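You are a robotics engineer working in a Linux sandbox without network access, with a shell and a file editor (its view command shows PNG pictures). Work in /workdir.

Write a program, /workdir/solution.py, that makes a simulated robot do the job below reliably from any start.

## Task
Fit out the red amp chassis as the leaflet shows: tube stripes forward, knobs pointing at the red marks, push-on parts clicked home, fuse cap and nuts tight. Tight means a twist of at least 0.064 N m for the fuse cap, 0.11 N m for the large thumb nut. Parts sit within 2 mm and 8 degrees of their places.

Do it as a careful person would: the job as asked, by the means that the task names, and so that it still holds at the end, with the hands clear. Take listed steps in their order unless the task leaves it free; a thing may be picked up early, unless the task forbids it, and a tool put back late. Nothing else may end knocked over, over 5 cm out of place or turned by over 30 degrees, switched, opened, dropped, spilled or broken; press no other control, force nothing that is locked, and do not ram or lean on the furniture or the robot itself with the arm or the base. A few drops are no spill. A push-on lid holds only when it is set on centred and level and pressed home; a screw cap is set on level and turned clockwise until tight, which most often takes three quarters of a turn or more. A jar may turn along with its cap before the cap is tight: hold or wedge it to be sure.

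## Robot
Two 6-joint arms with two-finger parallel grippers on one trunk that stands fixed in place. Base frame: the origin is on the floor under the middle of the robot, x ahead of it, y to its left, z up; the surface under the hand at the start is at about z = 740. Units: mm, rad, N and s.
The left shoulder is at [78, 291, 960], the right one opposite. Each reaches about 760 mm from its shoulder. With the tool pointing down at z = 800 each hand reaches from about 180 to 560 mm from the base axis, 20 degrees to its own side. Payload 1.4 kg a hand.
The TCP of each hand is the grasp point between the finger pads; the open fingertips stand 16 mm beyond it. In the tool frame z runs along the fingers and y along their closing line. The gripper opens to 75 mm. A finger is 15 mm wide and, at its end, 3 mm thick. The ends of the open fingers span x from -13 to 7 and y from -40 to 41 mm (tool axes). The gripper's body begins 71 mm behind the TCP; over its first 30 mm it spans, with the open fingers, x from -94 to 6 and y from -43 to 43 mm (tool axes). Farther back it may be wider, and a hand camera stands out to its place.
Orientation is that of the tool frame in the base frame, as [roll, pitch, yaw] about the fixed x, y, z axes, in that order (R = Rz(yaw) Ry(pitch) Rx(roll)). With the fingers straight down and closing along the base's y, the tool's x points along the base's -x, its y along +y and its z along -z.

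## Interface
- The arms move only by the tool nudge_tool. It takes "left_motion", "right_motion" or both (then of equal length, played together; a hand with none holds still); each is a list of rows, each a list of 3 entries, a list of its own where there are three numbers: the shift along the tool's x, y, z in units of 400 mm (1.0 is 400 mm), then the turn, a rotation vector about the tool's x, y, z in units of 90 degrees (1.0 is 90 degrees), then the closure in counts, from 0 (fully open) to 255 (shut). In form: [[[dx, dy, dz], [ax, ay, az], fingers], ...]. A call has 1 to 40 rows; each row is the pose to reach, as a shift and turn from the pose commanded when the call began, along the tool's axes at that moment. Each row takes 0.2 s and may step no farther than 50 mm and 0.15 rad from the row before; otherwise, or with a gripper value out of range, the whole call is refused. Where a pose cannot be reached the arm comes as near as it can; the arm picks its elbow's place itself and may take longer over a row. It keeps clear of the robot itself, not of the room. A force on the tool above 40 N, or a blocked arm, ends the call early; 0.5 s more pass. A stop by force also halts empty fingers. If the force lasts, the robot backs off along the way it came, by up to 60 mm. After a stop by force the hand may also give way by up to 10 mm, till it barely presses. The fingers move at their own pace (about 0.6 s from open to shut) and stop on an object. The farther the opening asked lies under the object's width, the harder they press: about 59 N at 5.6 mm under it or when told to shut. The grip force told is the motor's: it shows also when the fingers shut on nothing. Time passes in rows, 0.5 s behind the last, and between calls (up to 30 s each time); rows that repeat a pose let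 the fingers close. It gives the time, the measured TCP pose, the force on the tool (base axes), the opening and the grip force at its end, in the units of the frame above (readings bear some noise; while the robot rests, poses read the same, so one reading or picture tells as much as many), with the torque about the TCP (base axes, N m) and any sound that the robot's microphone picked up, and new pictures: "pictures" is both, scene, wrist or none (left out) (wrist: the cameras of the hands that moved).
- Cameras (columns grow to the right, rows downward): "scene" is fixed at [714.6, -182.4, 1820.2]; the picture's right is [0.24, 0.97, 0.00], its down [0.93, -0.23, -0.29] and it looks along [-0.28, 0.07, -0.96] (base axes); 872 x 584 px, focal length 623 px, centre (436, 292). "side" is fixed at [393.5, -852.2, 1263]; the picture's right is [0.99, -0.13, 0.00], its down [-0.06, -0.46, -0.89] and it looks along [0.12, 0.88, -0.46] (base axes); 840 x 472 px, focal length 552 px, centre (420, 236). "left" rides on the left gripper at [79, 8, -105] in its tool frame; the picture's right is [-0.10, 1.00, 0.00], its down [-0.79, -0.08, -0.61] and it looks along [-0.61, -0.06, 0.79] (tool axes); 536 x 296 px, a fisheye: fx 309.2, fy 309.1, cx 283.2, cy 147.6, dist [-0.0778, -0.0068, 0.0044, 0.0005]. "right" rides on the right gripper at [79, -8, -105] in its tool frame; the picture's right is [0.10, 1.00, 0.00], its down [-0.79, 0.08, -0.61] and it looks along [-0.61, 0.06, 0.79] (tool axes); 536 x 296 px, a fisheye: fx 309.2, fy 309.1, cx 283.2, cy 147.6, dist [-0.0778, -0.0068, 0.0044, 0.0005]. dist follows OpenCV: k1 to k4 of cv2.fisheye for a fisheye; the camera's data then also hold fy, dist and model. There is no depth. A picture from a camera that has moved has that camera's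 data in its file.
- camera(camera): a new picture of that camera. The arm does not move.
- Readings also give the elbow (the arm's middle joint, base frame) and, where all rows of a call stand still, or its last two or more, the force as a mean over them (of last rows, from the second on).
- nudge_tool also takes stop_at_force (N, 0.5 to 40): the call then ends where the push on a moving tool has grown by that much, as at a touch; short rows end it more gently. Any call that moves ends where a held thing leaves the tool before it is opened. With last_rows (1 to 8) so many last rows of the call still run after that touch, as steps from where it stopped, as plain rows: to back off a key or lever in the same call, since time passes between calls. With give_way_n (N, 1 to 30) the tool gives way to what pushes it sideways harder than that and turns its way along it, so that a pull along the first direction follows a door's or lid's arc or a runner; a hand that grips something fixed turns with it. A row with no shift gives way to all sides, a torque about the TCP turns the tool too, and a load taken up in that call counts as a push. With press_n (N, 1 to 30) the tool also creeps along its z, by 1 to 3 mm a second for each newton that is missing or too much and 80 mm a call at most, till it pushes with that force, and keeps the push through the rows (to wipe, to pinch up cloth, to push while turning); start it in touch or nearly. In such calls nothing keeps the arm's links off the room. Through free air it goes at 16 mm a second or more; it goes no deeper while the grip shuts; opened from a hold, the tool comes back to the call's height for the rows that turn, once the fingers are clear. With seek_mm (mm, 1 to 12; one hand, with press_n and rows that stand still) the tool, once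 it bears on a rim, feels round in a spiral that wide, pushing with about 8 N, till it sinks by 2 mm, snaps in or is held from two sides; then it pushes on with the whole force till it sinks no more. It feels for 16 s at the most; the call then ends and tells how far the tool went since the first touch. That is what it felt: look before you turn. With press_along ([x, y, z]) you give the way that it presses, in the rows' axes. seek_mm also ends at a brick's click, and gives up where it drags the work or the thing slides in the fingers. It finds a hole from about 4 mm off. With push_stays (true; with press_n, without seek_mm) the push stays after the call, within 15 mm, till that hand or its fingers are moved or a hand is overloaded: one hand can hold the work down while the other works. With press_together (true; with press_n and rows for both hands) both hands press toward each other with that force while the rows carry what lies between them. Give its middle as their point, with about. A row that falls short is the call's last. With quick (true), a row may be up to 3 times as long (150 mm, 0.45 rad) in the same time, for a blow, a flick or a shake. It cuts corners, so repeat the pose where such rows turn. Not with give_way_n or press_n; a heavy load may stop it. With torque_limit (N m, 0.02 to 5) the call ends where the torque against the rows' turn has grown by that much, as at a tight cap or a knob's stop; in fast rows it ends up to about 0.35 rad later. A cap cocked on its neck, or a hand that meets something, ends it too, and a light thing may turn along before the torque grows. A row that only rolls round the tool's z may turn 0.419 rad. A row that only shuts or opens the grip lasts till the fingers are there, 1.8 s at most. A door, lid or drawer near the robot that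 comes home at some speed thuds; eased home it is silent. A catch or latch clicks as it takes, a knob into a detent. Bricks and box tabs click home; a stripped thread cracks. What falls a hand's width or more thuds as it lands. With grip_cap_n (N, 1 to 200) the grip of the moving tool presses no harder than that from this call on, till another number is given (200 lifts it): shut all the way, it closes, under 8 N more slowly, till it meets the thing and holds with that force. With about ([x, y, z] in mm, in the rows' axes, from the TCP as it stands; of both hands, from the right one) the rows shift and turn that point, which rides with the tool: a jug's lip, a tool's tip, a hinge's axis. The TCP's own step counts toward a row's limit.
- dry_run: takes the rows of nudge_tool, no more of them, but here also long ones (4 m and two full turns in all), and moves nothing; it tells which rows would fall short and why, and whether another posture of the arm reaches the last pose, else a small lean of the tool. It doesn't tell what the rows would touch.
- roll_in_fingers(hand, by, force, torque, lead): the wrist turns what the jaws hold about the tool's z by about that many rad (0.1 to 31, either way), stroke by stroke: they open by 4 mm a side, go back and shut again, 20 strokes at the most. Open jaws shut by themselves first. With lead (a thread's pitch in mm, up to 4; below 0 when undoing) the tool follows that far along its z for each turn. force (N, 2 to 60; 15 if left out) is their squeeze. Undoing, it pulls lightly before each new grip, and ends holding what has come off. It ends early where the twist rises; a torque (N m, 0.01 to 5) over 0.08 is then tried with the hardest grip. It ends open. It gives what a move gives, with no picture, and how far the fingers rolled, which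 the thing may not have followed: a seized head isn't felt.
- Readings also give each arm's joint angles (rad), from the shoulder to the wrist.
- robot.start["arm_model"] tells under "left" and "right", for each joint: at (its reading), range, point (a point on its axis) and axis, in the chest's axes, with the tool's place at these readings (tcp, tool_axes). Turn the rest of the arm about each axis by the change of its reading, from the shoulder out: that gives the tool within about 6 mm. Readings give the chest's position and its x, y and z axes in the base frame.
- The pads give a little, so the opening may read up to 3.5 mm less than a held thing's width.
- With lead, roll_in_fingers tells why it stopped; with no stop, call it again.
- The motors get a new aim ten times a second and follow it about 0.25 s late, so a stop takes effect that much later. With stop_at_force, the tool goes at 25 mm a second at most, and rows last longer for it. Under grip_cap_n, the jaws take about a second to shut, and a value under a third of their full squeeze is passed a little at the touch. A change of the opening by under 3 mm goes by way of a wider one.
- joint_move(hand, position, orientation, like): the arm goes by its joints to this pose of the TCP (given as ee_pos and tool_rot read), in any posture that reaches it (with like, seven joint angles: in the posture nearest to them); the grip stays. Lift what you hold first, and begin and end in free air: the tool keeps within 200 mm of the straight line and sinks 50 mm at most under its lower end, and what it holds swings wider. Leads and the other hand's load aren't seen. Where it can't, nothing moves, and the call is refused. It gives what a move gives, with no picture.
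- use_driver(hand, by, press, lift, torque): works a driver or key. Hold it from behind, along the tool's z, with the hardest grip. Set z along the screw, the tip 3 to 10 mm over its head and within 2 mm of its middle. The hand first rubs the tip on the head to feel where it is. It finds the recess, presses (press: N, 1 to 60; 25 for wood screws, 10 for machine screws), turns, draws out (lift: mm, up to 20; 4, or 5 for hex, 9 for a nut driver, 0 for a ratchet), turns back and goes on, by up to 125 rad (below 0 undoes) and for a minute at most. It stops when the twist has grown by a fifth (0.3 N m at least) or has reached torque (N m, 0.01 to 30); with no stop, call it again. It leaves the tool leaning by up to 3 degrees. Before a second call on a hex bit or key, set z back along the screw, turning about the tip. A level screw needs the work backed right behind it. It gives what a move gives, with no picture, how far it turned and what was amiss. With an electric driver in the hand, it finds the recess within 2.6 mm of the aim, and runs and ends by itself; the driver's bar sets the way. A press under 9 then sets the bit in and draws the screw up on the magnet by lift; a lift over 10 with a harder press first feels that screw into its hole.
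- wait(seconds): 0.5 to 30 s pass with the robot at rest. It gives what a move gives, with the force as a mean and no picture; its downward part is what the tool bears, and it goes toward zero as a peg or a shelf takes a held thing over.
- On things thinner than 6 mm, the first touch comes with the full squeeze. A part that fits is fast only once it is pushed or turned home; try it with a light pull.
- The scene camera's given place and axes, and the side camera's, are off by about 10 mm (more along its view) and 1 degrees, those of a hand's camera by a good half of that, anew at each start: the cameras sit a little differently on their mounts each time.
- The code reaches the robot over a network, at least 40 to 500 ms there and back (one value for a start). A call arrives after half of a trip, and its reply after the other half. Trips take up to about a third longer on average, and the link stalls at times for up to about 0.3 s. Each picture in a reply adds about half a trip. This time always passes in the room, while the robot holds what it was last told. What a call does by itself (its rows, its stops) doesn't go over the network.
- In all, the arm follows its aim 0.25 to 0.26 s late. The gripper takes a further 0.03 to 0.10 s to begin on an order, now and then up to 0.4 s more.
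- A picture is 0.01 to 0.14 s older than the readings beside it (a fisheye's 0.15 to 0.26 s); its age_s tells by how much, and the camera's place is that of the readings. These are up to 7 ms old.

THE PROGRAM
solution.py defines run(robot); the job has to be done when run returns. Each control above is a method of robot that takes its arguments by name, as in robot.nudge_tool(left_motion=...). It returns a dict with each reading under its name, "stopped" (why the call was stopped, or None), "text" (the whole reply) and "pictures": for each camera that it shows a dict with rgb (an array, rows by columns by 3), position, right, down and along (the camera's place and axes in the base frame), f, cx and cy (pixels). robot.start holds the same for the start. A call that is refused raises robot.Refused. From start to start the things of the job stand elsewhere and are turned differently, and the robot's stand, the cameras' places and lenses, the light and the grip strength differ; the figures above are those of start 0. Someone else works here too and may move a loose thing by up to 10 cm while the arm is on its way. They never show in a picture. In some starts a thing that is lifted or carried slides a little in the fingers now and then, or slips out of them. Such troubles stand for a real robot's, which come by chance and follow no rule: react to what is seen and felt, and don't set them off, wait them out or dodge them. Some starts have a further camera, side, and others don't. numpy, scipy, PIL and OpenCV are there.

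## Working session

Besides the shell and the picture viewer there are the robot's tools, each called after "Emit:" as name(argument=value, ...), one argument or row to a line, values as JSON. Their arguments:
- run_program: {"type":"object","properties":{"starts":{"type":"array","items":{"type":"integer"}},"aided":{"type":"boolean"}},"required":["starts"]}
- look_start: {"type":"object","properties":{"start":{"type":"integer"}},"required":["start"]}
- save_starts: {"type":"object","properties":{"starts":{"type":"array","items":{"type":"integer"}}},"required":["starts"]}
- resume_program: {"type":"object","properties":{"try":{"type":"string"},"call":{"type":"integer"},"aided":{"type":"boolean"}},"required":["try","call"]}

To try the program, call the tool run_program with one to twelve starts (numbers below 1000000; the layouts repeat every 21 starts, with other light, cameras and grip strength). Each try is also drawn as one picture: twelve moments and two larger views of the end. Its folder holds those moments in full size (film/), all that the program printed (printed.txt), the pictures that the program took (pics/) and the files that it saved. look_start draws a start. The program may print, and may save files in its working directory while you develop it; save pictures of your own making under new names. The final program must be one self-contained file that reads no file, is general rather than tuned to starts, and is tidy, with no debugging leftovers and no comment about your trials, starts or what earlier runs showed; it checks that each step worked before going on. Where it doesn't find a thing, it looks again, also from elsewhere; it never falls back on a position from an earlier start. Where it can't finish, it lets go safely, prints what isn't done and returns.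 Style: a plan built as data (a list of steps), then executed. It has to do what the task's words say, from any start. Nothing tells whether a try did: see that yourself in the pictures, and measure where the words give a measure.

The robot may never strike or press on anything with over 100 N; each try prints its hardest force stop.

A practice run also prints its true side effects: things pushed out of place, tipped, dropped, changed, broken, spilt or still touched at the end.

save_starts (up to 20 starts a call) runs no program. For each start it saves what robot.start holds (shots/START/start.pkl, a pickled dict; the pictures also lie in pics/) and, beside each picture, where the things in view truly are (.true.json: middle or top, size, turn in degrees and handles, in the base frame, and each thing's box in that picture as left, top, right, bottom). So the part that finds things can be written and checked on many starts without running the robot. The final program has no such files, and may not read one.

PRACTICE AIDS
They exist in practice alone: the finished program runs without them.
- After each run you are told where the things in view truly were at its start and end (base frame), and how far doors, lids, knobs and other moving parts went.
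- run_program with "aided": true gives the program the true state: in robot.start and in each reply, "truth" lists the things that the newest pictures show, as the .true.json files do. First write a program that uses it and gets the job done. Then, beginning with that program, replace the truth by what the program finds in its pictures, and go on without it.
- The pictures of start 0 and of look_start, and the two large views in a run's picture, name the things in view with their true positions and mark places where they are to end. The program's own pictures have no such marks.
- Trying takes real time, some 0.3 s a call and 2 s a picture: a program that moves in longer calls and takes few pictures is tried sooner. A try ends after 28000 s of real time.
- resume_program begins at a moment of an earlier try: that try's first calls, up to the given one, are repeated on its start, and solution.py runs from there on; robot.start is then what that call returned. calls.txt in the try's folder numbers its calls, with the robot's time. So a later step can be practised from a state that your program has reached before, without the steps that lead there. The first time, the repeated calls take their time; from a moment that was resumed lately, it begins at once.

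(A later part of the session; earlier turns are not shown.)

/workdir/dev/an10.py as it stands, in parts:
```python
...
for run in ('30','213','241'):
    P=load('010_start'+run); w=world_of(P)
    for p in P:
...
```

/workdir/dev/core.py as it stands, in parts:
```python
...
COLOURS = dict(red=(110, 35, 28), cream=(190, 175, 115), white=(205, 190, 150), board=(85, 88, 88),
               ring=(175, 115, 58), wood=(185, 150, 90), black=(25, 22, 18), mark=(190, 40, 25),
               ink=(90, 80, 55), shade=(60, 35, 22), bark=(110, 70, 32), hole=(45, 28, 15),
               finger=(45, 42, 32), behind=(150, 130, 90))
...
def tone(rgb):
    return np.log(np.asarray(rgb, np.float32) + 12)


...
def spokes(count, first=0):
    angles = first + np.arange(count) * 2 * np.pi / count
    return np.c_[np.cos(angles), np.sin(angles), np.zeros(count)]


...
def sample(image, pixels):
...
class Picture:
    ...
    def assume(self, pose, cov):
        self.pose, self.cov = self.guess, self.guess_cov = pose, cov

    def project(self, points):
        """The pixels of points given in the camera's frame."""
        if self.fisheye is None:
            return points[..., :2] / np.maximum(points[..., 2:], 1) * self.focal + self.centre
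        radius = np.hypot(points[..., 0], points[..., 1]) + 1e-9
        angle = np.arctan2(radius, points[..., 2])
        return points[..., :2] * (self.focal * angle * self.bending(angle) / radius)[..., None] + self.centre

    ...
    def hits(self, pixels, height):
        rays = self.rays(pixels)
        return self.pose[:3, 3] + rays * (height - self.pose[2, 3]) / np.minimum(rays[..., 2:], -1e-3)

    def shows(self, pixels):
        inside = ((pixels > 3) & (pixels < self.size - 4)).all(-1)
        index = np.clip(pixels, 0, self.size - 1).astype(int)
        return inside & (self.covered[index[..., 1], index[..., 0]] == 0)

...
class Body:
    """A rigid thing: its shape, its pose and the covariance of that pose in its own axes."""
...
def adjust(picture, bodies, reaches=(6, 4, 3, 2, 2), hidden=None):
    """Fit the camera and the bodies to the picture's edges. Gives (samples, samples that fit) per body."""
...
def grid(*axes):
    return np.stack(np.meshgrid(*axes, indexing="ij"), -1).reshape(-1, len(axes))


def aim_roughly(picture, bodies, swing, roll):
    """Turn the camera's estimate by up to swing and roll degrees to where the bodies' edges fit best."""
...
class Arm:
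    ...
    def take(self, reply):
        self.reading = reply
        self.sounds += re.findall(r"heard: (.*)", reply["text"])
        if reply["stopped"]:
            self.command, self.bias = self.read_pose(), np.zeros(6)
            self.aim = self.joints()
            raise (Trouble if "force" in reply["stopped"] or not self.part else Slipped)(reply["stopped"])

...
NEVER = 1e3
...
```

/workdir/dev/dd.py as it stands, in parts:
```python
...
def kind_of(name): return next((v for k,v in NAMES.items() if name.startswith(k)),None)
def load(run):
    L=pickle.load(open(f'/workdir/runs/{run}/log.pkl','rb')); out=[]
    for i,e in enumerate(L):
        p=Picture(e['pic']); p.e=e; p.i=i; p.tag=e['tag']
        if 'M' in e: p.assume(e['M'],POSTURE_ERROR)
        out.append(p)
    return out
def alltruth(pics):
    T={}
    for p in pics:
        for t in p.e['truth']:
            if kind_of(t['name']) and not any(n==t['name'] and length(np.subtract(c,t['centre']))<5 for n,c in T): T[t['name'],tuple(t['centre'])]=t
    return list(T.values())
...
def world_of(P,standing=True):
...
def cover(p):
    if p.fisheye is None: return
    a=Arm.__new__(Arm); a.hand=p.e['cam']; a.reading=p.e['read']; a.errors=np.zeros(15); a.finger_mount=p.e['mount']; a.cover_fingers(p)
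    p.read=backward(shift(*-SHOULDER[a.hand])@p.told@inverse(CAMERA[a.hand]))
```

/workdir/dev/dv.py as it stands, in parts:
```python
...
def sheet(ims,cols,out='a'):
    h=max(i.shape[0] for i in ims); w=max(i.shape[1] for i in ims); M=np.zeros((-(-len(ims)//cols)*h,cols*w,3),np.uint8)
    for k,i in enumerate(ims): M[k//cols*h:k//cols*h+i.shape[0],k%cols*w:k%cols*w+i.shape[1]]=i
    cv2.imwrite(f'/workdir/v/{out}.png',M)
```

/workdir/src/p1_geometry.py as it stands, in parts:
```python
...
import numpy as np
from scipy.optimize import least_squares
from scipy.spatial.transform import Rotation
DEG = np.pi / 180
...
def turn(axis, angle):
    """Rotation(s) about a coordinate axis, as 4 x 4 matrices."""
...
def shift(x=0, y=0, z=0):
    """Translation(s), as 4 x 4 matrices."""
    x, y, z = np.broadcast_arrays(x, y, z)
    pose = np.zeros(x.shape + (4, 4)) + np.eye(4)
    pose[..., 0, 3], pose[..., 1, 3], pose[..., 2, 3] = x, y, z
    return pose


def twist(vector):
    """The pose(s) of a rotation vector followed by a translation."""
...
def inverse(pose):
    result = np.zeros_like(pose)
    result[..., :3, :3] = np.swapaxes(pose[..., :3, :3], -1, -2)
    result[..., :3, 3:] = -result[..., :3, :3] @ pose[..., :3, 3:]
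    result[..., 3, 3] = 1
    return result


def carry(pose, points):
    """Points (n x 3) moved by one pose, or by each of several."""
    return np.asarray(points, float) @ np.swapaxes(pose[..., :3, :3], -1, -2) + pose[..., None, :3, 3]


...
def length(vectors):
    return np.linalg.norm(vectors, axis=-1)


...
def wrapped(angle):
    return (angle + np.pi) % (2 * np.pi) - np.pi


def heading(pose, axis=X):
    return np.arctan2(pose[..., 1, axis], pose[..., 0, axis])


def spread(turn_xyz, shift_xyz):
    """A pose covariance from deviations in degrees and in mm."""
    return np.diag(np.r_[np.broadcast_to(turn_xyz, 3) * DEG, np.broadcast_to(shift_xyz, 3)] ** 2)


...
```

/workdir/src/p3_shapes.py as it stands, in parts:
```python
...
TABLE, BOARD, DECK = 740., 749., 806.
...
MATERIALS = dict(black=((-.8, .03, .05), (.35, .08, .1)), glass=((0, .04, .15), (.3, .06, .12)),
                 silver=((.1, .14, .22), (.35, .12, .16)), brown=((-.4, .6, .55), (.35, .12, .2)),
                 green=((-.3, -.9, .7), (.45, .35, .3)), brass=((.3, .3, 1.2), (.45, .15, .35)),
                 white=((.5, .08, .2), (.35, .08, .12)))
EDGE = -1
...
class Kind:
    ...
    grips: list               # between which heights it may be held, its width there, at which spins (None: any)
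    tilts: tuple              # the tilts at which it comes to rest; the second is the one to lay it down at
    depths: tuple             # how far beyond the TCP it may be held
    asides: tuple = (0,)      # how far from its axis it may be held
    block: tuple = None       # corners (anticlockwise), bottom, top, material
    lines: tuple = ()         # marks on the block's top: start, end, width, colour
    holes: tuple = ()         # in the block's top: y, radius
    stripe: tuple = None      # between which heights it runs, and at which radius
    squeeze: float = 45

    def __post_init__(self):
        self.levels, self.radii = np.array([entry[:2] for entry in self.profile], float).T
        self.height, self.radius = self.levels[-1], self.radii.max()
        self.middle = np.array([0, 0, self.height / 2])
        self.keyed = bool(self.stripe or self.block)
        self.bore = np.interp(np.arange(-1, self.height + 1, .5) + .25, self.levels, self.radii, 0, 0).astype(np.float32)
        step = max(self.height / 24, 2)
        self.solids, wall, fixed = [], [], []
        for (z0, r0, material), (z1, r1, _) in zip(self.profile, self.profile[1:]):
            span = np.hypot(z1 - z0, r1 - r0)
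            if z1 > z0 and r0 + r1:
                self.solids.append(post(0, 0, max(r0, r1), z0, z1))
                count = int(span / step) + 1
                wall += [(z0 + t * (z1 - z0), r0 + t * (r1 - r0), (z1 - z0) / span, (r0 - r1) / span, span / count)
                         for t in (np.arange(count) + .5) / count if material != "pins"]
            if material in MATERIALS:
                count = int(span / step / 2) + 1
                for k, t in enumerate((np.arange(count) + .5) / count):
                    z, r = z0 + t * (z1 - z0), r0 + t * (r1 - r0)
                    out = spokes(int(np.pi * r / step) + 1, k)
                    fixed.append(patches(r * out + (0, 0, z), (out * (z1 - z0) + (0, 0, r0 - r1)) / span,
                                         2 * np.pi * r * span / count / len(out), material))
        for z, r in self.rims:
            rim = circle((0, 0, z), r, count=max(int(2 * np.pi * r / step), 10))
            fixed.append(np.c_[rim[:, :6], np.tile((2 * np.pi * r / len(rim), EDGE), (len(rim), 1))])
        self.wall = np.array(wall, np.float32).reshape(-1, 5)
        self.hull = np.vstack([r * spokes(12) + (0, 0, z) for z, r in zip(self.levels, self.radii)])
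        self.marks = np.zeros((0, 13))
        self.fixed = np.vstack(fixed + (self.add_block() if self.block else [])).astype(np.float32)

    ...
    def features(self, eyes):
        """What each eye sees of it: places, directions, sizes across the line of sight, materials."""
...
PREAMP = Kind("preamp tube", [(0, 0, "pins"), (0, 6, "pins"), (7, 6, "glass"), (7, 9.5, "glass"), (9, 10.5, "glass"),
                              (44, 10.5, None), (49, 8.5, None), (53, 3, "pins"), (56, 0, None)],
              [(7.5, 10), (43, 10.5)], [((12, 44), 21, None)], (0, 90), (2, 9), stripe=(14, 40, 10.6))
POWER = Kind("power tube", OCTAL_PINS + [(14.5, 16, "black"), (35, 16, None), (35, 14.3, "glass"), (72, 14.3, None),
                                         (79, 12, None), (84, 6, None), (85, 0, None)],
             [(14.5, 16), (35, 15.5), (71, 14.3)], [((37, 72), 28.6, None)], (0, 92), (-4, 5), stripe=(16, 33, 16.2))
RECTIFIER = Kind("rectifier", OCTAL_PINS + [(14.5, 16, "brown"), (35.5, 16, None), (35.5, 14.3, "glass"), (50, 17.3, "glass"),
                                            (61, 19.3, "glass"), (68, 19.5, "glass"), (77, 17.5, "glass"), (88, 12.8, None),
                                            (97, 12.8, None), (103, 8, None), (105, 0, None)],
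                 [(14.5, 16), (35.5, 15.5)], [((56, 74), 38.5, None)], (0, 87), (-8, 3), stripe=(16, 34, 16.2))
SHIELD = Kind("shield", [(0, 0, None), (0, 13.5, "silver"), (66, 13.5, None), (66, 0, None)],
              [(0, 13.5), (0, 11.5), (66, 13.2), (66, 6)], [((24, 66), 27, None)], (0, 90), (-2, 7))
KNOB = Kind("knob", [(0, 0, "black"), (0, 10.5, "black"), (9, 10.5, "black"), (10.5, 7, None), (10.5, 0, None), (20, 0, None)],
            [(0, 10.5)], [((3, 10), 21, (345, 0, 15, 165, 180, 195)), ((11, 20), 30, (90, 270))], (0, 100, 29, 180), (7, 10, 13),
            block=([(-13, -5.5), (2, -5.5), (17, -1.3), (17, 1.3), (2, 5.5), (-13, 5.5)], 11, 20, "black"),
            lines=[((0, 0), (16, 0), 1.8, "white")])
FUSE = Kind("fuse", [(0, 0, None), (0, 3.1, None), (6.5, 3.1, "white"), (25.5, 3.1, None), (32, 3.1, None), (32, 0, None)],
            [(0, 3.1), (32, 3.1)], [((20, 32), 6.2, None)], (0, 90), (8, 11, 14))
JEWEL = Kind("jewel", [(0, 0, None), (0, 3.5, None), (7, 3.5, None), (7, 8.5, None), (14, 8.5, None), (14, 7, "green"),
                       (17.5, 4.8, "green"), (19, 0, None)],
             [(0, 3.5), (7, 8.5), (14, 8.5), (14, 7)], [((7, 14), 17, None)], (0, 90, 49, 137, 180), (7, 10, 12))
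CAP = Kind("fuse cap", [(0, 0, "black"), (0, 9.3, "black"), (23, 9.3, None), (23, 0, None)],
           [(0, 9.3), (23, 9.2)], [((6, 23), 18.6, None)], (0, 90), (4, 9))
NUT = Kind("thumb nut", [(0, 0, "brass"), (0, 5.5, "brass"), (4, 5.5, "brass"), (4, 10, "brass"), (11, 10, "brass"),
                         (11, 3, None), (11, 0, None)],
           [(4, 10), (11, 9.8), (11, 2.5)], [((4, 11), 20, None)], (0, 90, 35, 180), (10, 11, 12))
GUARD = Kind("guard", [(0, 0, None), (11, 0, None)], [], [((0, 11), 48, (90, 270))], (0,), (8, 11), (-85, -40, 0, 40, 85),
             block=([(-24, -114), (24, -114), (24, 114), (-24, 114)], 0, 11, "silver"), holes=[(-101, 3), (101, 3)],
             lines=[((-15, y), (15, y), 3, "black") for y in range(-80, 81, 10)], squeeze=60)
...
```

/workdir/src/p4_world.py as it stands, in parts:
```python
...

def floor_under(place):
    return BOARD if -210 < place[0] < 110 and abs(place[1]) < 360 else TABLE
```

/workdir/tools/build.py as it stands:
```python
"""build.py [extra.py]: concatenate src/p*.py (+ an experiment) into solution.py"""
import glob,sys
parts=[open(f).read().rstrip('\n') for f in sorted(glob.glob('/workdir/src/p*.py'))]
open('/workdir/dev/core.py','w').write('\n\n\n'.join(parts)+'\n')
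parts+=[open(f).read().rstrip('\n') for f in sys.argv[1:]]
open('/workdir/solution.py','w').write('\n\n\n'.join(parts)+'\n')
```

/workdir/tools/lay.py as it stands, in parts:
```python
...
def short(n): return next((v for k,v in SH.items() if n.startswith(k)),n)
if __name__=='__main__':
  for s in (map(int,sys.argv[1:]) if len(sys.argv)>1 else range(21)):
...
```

```bash
cd /workdir
python3 - <<'E'
s=open('src/p4_world.py').read()
s=s[:s.index('def floor_under')]+'''def on_board(points):
    return (np.abs(points[..., X] + 50) < 160) & (np.abs(points[..., Y]) < 360)


def floor_under(points):
    return np.where(on_board(points), BOARD, TABLE)


def put_down(kind, poses):
    """The poses, raised or lowered till the part touches the board or the table."""
    hull = carry(poses, kind.hull)
    return shift(z=(floor_under(hull) - hull[..., Z]).max(-1)) @ poses
'''
open('src/p4_world.py','w').write(s)
s=open('src/p3_shapes.py').read()
s=s.replace('''        self.hull = np.vstack([r * spokes(12) + (0, 0, z) for z, r in zip(self.levels, self.radii)])
''','''        rings = {*zip(self.levels, self.radii), *map(tuple, self.wall[::2, :2])}
        self.hull = np.vstack([r * spokes(12 if r else 1) + (0, 0, z) for z, r in rings])
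''')
open('src/p3_shapes.py','w').write(s)
s=open('src/p1_geometry.py').read()
s=s.replace("from scipy.optimize","from scipy.ndimage import gaussian_filter\nfrom scipy.optimize")
open('src/p1_geometry.py','w').write(s)
E
cat > src/p7_finding.py <<'E'
# ---------------------------------------------------------------- finding the parts

COARSE, FINE = 0, 1
WOOD_OVER_BOARD = np.float32([.62, .42, .04])
TINT_BINS = np.array([(-1.8, .15, 22), (-1.5, .05, 52), (-.5, .07, 38)])
BENCH = (-250, 200), (-480, 500)
TILE, CELL = 32, 4


def solid_corners(solid):
    x, y, z, half_x, half_y, radius, half_z = solid
    rim = radius * spokes(10)[:, :2] if radius else grid(np.linspace(-half_x, half_x, 4), np.linspace(-half_y, half_y, 4))
    return np.vstack([np.c_[rim, np.full(len(rim), way * half_z)] for way in (-1, 1)]) + (x, y, z)


def footprint(picture, bodies, margin=2):
    """The pixels that some bodies cover."""
    mask = np.zeros(picture.rgb.shape[:2], np.uint8)
    for body in bodies:
        seen = inverse(picture.pose) @ body.pose
        for solid in body.shape.solids:
            corners = carry(seen, solid_corners(solid))
            corners = corners[corners[:, Z] > 10]
            if len(corners) > 2:
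                cv2.fillConvexPoly(mask, cv2.convexHull(np.round(picture.project(corners)).astype(np.int32)), 1)
    return cv2.dilate(mask, np.ones((2 * margin + 1,) * 2, np.uint8)) > 0


class Scan:
    """For every pixel of a picture, how much it speaks for an edge in each of 8 directions and for each material."""

    def __init__(self, picture, known):
        self.picture = picture
        height, width = picture.rgb.shape[:2]
        rough = grid(np.arange(-1, height / 4 + 1), np.arange(-1, width / 4 + 1))[:, ::-1] * 4 + 1.5
        floor = picture.hits(rough, BOARD).reshape(-1, int(np.ceil(width / 4)) + 2, 3).astype(np.float32)
        floor = cv2.resize(floor, None, fx=4, fy=4)[4:height + 4, 4:width + 4]
        board = on_board(floor)
        wood = ~board & (np.abs(floor[..., X]) < 250) & (np.abs(floor[..., Y]) < 600)
        unknown = (picture.covered == 0) & ~footprint(picture, known)
        layers = self.edge_layers(unknown) + self.material_layers(board & unknown, wood & unknown)
        disc = cv2.getStructuringElement(cv2.MORPH_ELLIPSE, (5, 5) if picture.fisheye else (3, 3))
        self.maps = np.zeros((2, len(layers), height, width), np.int8)
        for k, layer in enumerate(layers):
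            for level, spreaded in ((COARSE, cv2.dilate(layer, disc) if k < 8 else layer), (FINE, layer)):
                chance = .12 + cv2.blur(spreaded, (21, 21)) if k < 8 else 0
                self.maps[level, k] = np.clip(spreaded - chance, -1, 1) * 100
        seam = cv2.morphologyEx(board.astype(np.uint8), cv2.MORPH_GRADIENT, disc) > 0
        self.maps[:, :8, seam] = np.minimum(self.maps[:, :8, seam], 10)
        self.open = unknown
        self.maps *= unknown

    def edge_layers(self, unknown):
        across, down = (cv2.Sobel(self.picture.sharp, -1, *order) / 8 for order in ((1, 0), (0, 1)))
        xx, yy, xy = (across * across).sum(-1), (down * down).sum(-1), (across * down).sum(-1)
        strength = np.sqrt(xx + yy)
        noise = np.percentile(strength[unknown], 30) if unknown.any() else 1
        ridge = (strength / (cv2.dilate(strength, np.ones((3, 3))) + .008 + noise)) ** 2
        doubled = np.arctan2(-2 * xy, yy - xx)
        return [(ridge * np.maximum(np.cos(doubled - np.float32(k * np.pi / 4)), 0) ** 2).astype(np.float32) for k in range(8)]

    def material_layers(self, board, wood):
        floor = np.vstack([self.picture.sharp[board], self.picture.sharp[wood] - WOOD_OVER_BOARD, tone([COLOURS["board"]])])
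        red, green, blue = np.moveaxis(self.picture.sharp - np.median(floor, 0), -1, 0)
        self.tints = np.stack([(red + green + blue) / 3, red - green, green - blue], -1).astype(np.float16)
        first, step, count = TINT_BINS.T
        shape = tuple(count.astype(int))
        bins = np.ravel_multi_index(np.moveaxis(((self.tints - first) / step).astype(int), -1, 0), shape, mode="clip")
        usual = [gaussian_filter(np.bincount(bins[region], minlength=np.prod(shape)).reshape(shape) / (region.sum() + 1), .8)
                 for region in (board, ~board & (self.picture.covered == 0))]
        usual = np.reshape(usual, (2, -1)) + 1e-5
        centres, layers = (grid(*map(np.arange, shape)) + .5) * step + first, []
        for mean, deviation in MATERIALS.values():
            likely = np.exp(-(((centres - mean) / deviation) ** 2).sum(-1) / 2) * np.prod(step / deviation) / 15.75
            layers.append((np.minimum(np.log(.35 + .65 * likely / usual), 2) / 2).astype(np.float32)[1 - board, bins])
        return layers

    def explain(self, body):
        """Let the pixels of a body count no longer."""
        mask = footprint(self.picture, [body])
        self.maps[:, :, mask] = 0
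        self.open &= ~mask

    def score(self, kind, poses, offsets, level, count=56):
        """The evidence for a kind of part at each pose, moved by each offset."""
        picture = self.picture
        middles = carry(poses, [kind.middle])
        local = carry(inverse(picture.pose), middles[:, 0])
        centres = picture.project(local)
        scores = np.zeros((len(poses), offsets.shape[-2]), np.float32)
        near = np.flatnonzero((np.abs(centres - picture.size / 2) < picture.size / 2 + 15).all(-1) & (local[:, Z] > 40)
                              & ((length(local) < 520) | (picture.fisheye is None)))
        if not len(near):
            return scores
        seen = (inverse(picture.pose) @ poses[near]).astype(np.float32)
        points, directions, sizes, materials = kind.features(inverse(seen)[:, :3, 3])
        scale = np.minimum(picture.focal / length(local[near]), 1.6)[:, None]
        weights = np.cumsum(sizes * np.where(materials == EDGE, scale / 4, scale ** 2 / 50) + 1e-6, 1)
        rows = np.arange(len(near))[:, None]
        chosen = np.searchsorted((weights / weights[:, -1:] + rows).ravel(), (np.arange(count) + .5) / count + rows) - rows * len(materials)
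        points, directions, materials = carry(seen, points[rows, chosen]), directions[rows, chosen], materials[chosen]
        pixels = picture.project(points)
        ahead = picture.project(points + directions @ np.swapaxes(seen[:, :3, :3], 1, 2)) - pixels
        layers = np.where(materials == EDGE, np.round(np.arctan2(ahead[..., 1], ahead[..., 0]) * 8 / np.pi).astype(int) % 8,
                          8 + materials)
        _, height, width = self.maps[level].shape
        index = (layers * height * width + np.round(pixels).astype(int) @ (1, width)).astype(np.int32)
        index[((pixels < 0) | (pixels > picture.size - 1)).any(-1)] = 2 ** 30
        moves = picture.pixels(middles[near] + np.broadcast_to(offsets, scores.shape + (3,))[near]) - centres[near, None]
        moves = (np.round(moves).astype(int) @ (1, width)).astype(np.int32)
        self.maps[level, -1, -1, -1] = 0
        values = self.maps[level].take(index[:, :, None] + moves[:, None], mode="clip")
        scores[near] = values.sum(1, dtype=np.int16) * weights[:, -1:] / (100 * count)
        return scores


def total_score(scans, kind, poses, offsets=np.zeros((1, 3)), level=FINE):
    offsets = np.broadcast_to(offsets, (len(poses),) + offsets.shape[-2:])
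    return np.vstack([sum(scan.score(kind, poses[k:k + 400], offsets[k:k + 400], level) for scan in scans)
                      for k in range(0, len(poses), 400)])


def upright(pose):
    return pose[..., Z, Z] > np.cos(4 * DEG)


def attitudes(kind):
    """The ways in which a part may stand or lie, with its middle at the origin."""
    poses = []
    for tilt in kind.tilts:
        if tilt % 180 == 0:
            headings, spins = [0], np.arange(0, 360, (5 if kind is GUARD else 20) if kind.block else 360)
        else:
            headings, spins = np.arange(0, 360, 15 if kind.height > 50 else 30), kind.rolls.get(tilt, [0])
        poses += [turn(Z, angle * DEG) @ turn(Y, tilt * DEG) @ turn(Z, spin * DEG) for angle in headings for spin in spins]
    return np.array(poses) @ shift(*-kind.middle)


def busy_tiles(scans, centre=None, radius=None):
    """The middles of the squares of the bench in which the pictures show something unexplained."""
    tiles = grid(*(np.arange(low, high, TILE) + TILE / 2 for low, high in BENCH), [0])
    if centre is not None:
        tiles = tiles[length(tiles[:, :2] - centre[:2]) < radius + TILE / 2]
    cells = tiles[:, None] + grid(*[np.arange(-16, 17, 8)] * 2, [0])
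    cells[..., Z] = floor_under(cells) + 13
    busy, seen = np.zeros(cells.shape[:2]), np.full(cells.shape[:2], .5)
    for scan in scans:
        picture = scan.picture
        pixels, local = picture.pixels(cells), carry(inverse(picture.pose), cells)
        size = (17, 17) if picture.fisheye else (9, 9)
        layers = np.dstack([np.maximum(scan.maps[COARSE].max(0), 0) / 100, scan.open]).astype(np.float32)
        values = sample(cv2.blur(layers, size), pixels)
        values *= (picture.shows(pixels) & (local[..., Z] > 40) & ((length(local) < 520) | (picture.fisheye is None)))[..., None]
        busy, seen = busy + values[..., 0], seen + values[..., 1]
    return tiles[(busy / seen).max(1) > .2]


def polish(scans, kind, poses, rng, resting=True):
    """Better poses near the given ones, and their scores."""
    rows = np.arange(len(poses))
    for level, swing, step in ((COARSE, 8, 2.5), (COARSE, 6, 1.5), (FINE, 4, 1.2), (FINE, 2.5, .8), (FINE, 1.5, .7)):
        turns = rng.normal(size=(len(poses), 12, 3)) * swing * DEG * (1 if kind.height > 50 or kind is GUARD else 2)
        turns[:, 0] = 0
        turns[upright(poses), :, :2] = 0
        trials = poses[:, None] @ shift(*kind.middle) @ twist(np.concatenate([turns, 0 * turns], -1)) @ shift(*-kind.middle)
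        trials = put_down(kind, trials)
        offsets = grid(*[np.arange(-2, 3) * step] * 2, [0, 2] if kind.stripe else [0])
        scores = total_score(scans, kind, trials.reshape(-1, 4, 4), offsets, level).reshape(len(poses), -1)
        trial, offset = np.divmod(scores.argmax(1), len(offsets))
        poses = shift(*offsets[offset].T) @ trials[rows, trial]
    return poses, scores.max(1)


def candidates(scans, kind, tiles, rng, count):
    """The likeliest poses of a kind of part on some squares of the bench, and their scores."""
    tiles = tiles + np.outer(floor_under(tiles), (0, 0, 1))
    ways = attitudes(kind)
    ways = shift(z=-carry(ways, kind.hull)[..., Z].min(1)) @ ways
    poses = (shift(*tiles.T)[:, None] @ ways).reshape(-1, 4, 4)
    offsets = np.zeros((len(tiles), 1, 3)) + grid(*[np.arange(-TILE / 2, TILE / 2, CELL) + CELL / 2] * 2, [0])
    offsets[..., Z] = floor_under(tiles[:, None] + offsets) - tiles[:, None, Z]
    offsets = np.repeat(offsets, len(ways), 0)
    scores = total_score(scans, kind, poses, offsets, COARSE)
    poses = shift(*offsets[np.arange(len(poses)), scores.argmax(1)].T) @ poses
    scores, middles, chosen = scores.max(1), carry(poses, [kind.middle])[:, 0], []
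    for _ in range(count):
        best = scores.argmax()
        chosen.append(best)
        apart = length(middles - middles[best])
        alike = (poses[:, :3, Z] @ poses[best, :3, Z] > .7) & ((poses[:, :3, X] @ poses[best, :3, X] > .5) | (not kind.block))
        scores[(apart < kind.height / 4 + 10) & alike] = -NEVER
        scores[apart < 25] *= .85
    return polish(scans, kind, poses[chosen], rng)


def find_parts(scans, wanted, tiles):
    """Explain the pictures by the wanted kinds of part, the clearest first. Gives (kind, pose, score) for each."""
    wanted, found, rng = list(wanted), [], np.random.default_rng(0)
    for _ in range(3):
        pool = {kind: candidates(scans, kind, tiles, rng, 4 + 3 * wanted.count(kind)) for kind in dict.fromkeys(wanted)}
        fresh = {kind: scores.copy() for kind, (_, scores) in pool.items()}
        before = len(found)
        while pool:
            merits = {kind: scores - 1.5 * ~upright(poses) for kind, (poses, scores) in pool.items()}
            kind = max(merits, key=lambda kind: merits[kind].max())
            best = merits[kind].argmax()
            pose, score = pool[kind][0][best], pool[kind][1][best]
            if score < 3 or score < .5 * fresh[kind][best]:
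                del pool[kind]
                continue
            found.append((kind, pose, score))
            wanted.remove(kind)
            for scan in scans:
                scan.explain(Body(kind, pose, None))
            pool = {kind: (poses, total_score(scans, kind, poses)[:, 0]) for kind, (poses, _) in pool.items() if kind in wanted}
        if not wanted or len(found) == before:
            break
    return found
E
python3 - <<'E'
s=open('/workdir/src/p3_shapes.py').read()
s=s.replace("    squeeze: float = 45\n","    rolls: dict = field(default_factory=dict)    # at which spins it rests at a tilt, if that matters\n    squeeze: float = 45\n")
s=s.replace('''lines=[((0, 0), (16, 0), 1.8, "white")])''','''lines=[((0, 0), (16, 0), 1.8, "white")], rolls={100: (-110, -70, 70, 110, 180), 29: (0,)})''')
open('/workdir/src/p3_shapes.py','w').write(s)
E
python3 tools/build.py; cd dev; cat > t2.py <<'E'
from dd import *
ALL=[PREAMP]*2+[SHIELD]*2+[POWER]*2+[RECTIFIER]+[KNOB]*3+[JEWEL,CAP,NUT,NUT]
def prep(run,tags=('survey','cal')):
    P=load(run); w=world_of(P); T=alltruth(P); w.parts=[b for b in w.parts if b.shape in(GUARD,FUSE)]; out=[]
    for p in P:
        if p.tag=='scene': p.assume(shift(*-w.c)@p.told,spread(1,12)); aim_roughly(p,[w.chassis,w.board],3,1.5); adjust(p,[w.chassis,w.board],hidden=w.hidden); out.append(p)
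        elif p.tag.split()[0] in tags: cover(p); adjust(p,[w.chassis,w.board],(6,4,3,2,2),w.hidden); out.append(p)
    return w,T,out
def report(found,T,c):
    s=''
    for k,pose,sc in found:
        m=carry(pose,[k.middle+(2*(k is KNOB),0,0)])[0]; C=[t for t in T if kind_of(t['name']) is k]; t=min(C,key=lambda t:length(np.array(t['centre'])-c-m)); d=m-(np.array(t['centre'])-c)
        tilt=np.arccos(pose[2,2].clip(-1,1))/DEG; bad=length(d)>4 or abs(tilt-t['tilt'])>12 or (k is KNOB and t['tilt']<3 and abs(wrapped(heading(pose)-(t['yaw']+90)*DEG))>.3)
        s+=f" {k.name.split()[0][:4]}:{sc:.0f}"+(f"[BAD at{m.round()} d{d.round()} t{tilt:.0f}/{t['tilt']}]" if bad else f"/{length(d):.1f}")
    return s
if __name__=='__main__':
  for run in sys.argv[1:]:
    w,T,P=prep('010_start'+run); t0=time.time(); S=[Scan(p,[w.chassis,w.board]+w.parts) for p in P]; t1=time.time(); tiles=busy_tiles(S); print(len(tiles),'tiles')
    sheet([np.dstack([np.clip(s.maps[1,:8].max(0)*2.5,0,255),np.clip(s.maps[1,8:].max(0)*2.5,0,255),s.open*60]).astype(np.uint8)[::-1,::-1] for s in S[1:]],3,'b')
    F=find_parts(S,ALL,tiles); print(run,'%.1f %.1f'%(t1-t0,time.time()-t1),report(F,T,w.c))
E
rm -f ../v/b.png; python3 t2.py 30 241 213
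```

```text
Traceback (most recent call last):
  File "/workdir/dev/t2.py", line 18, in <module>
    w,T,P=prep('010_start'+run); t0=time.time(); S=[Scan(p,[w.chassis,w.board]+w.parts) for p in P]; t1=time.time(); tiles=busy_tiles(S); print(len(tiles),'tiles')
                                                    ~~~~^^^^^^^^^^^^^^^^^^^^^^^^^^^^^^^
  File "/workdir/dev/core.py", line 1173, in __init__
    disc = cv2.getStructuringElement(cv2.MORPH_ELLIPSE, (5, 5) if picture.fisheye else (3, 3))
                                                                  ^^^^^^^^^^^^^^^
ValueError: The truth value of an array with more than one element is ambiguous. Use a.any() or a.all()
```

```bash
cd /workdir; wc -l src/*.py dev/*.py tools/*
```

```text
    163 src/p1_geometry.py
    210 src/p2_pictures.py
    232 src/p3_shapes.py
    132 src/p4_world.py
    205 src/p5_arm.py
    177 src/p6_planning.py
    218 src/p7_finding.py
     11 dev/an1.py
     13 dev/an10.py
     47 dev/an11.py
     26 dev/an12.py
     28 dev/an2.py
     13 dev/an3.py
     13 dev/an8.py
     12 dev/an8b.py
     19 dev/ba1.py
     51 dev/ba2.py
     58 dev/ba3.py
   1349 dev/core.py
     37 dev/dd.py
     19 dev/dv.py
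     69 dev/e0.py
     26 dev/g0.py
     74 dev/k0.py
     28 dev/m0.py
     32 dev/mock.py
      9 dev/o1.py
     21 dev/o2.py
     12 dev/o3.py
      9 dev/o4.py
     15 dev/o5.py
     15 dev/o6.py
      5 dev/o7.py
     14 dev/t1.py
     20 dev/t2.py
     65 dev/x0.py
     90 dev/x10.py
     35 dev/x9.py
     88 dev/xa.py
      0 tools/__pycache__
      6 tools/build.py
      5 tools/crop.py
      2 tools/last.sh
      7 tools/lay.py
     12 tools/mont.py
     17 tools/sheet.py
     12 tools/truth.py
   3721 totalwc: tools/__pycache__: Is a directory
```

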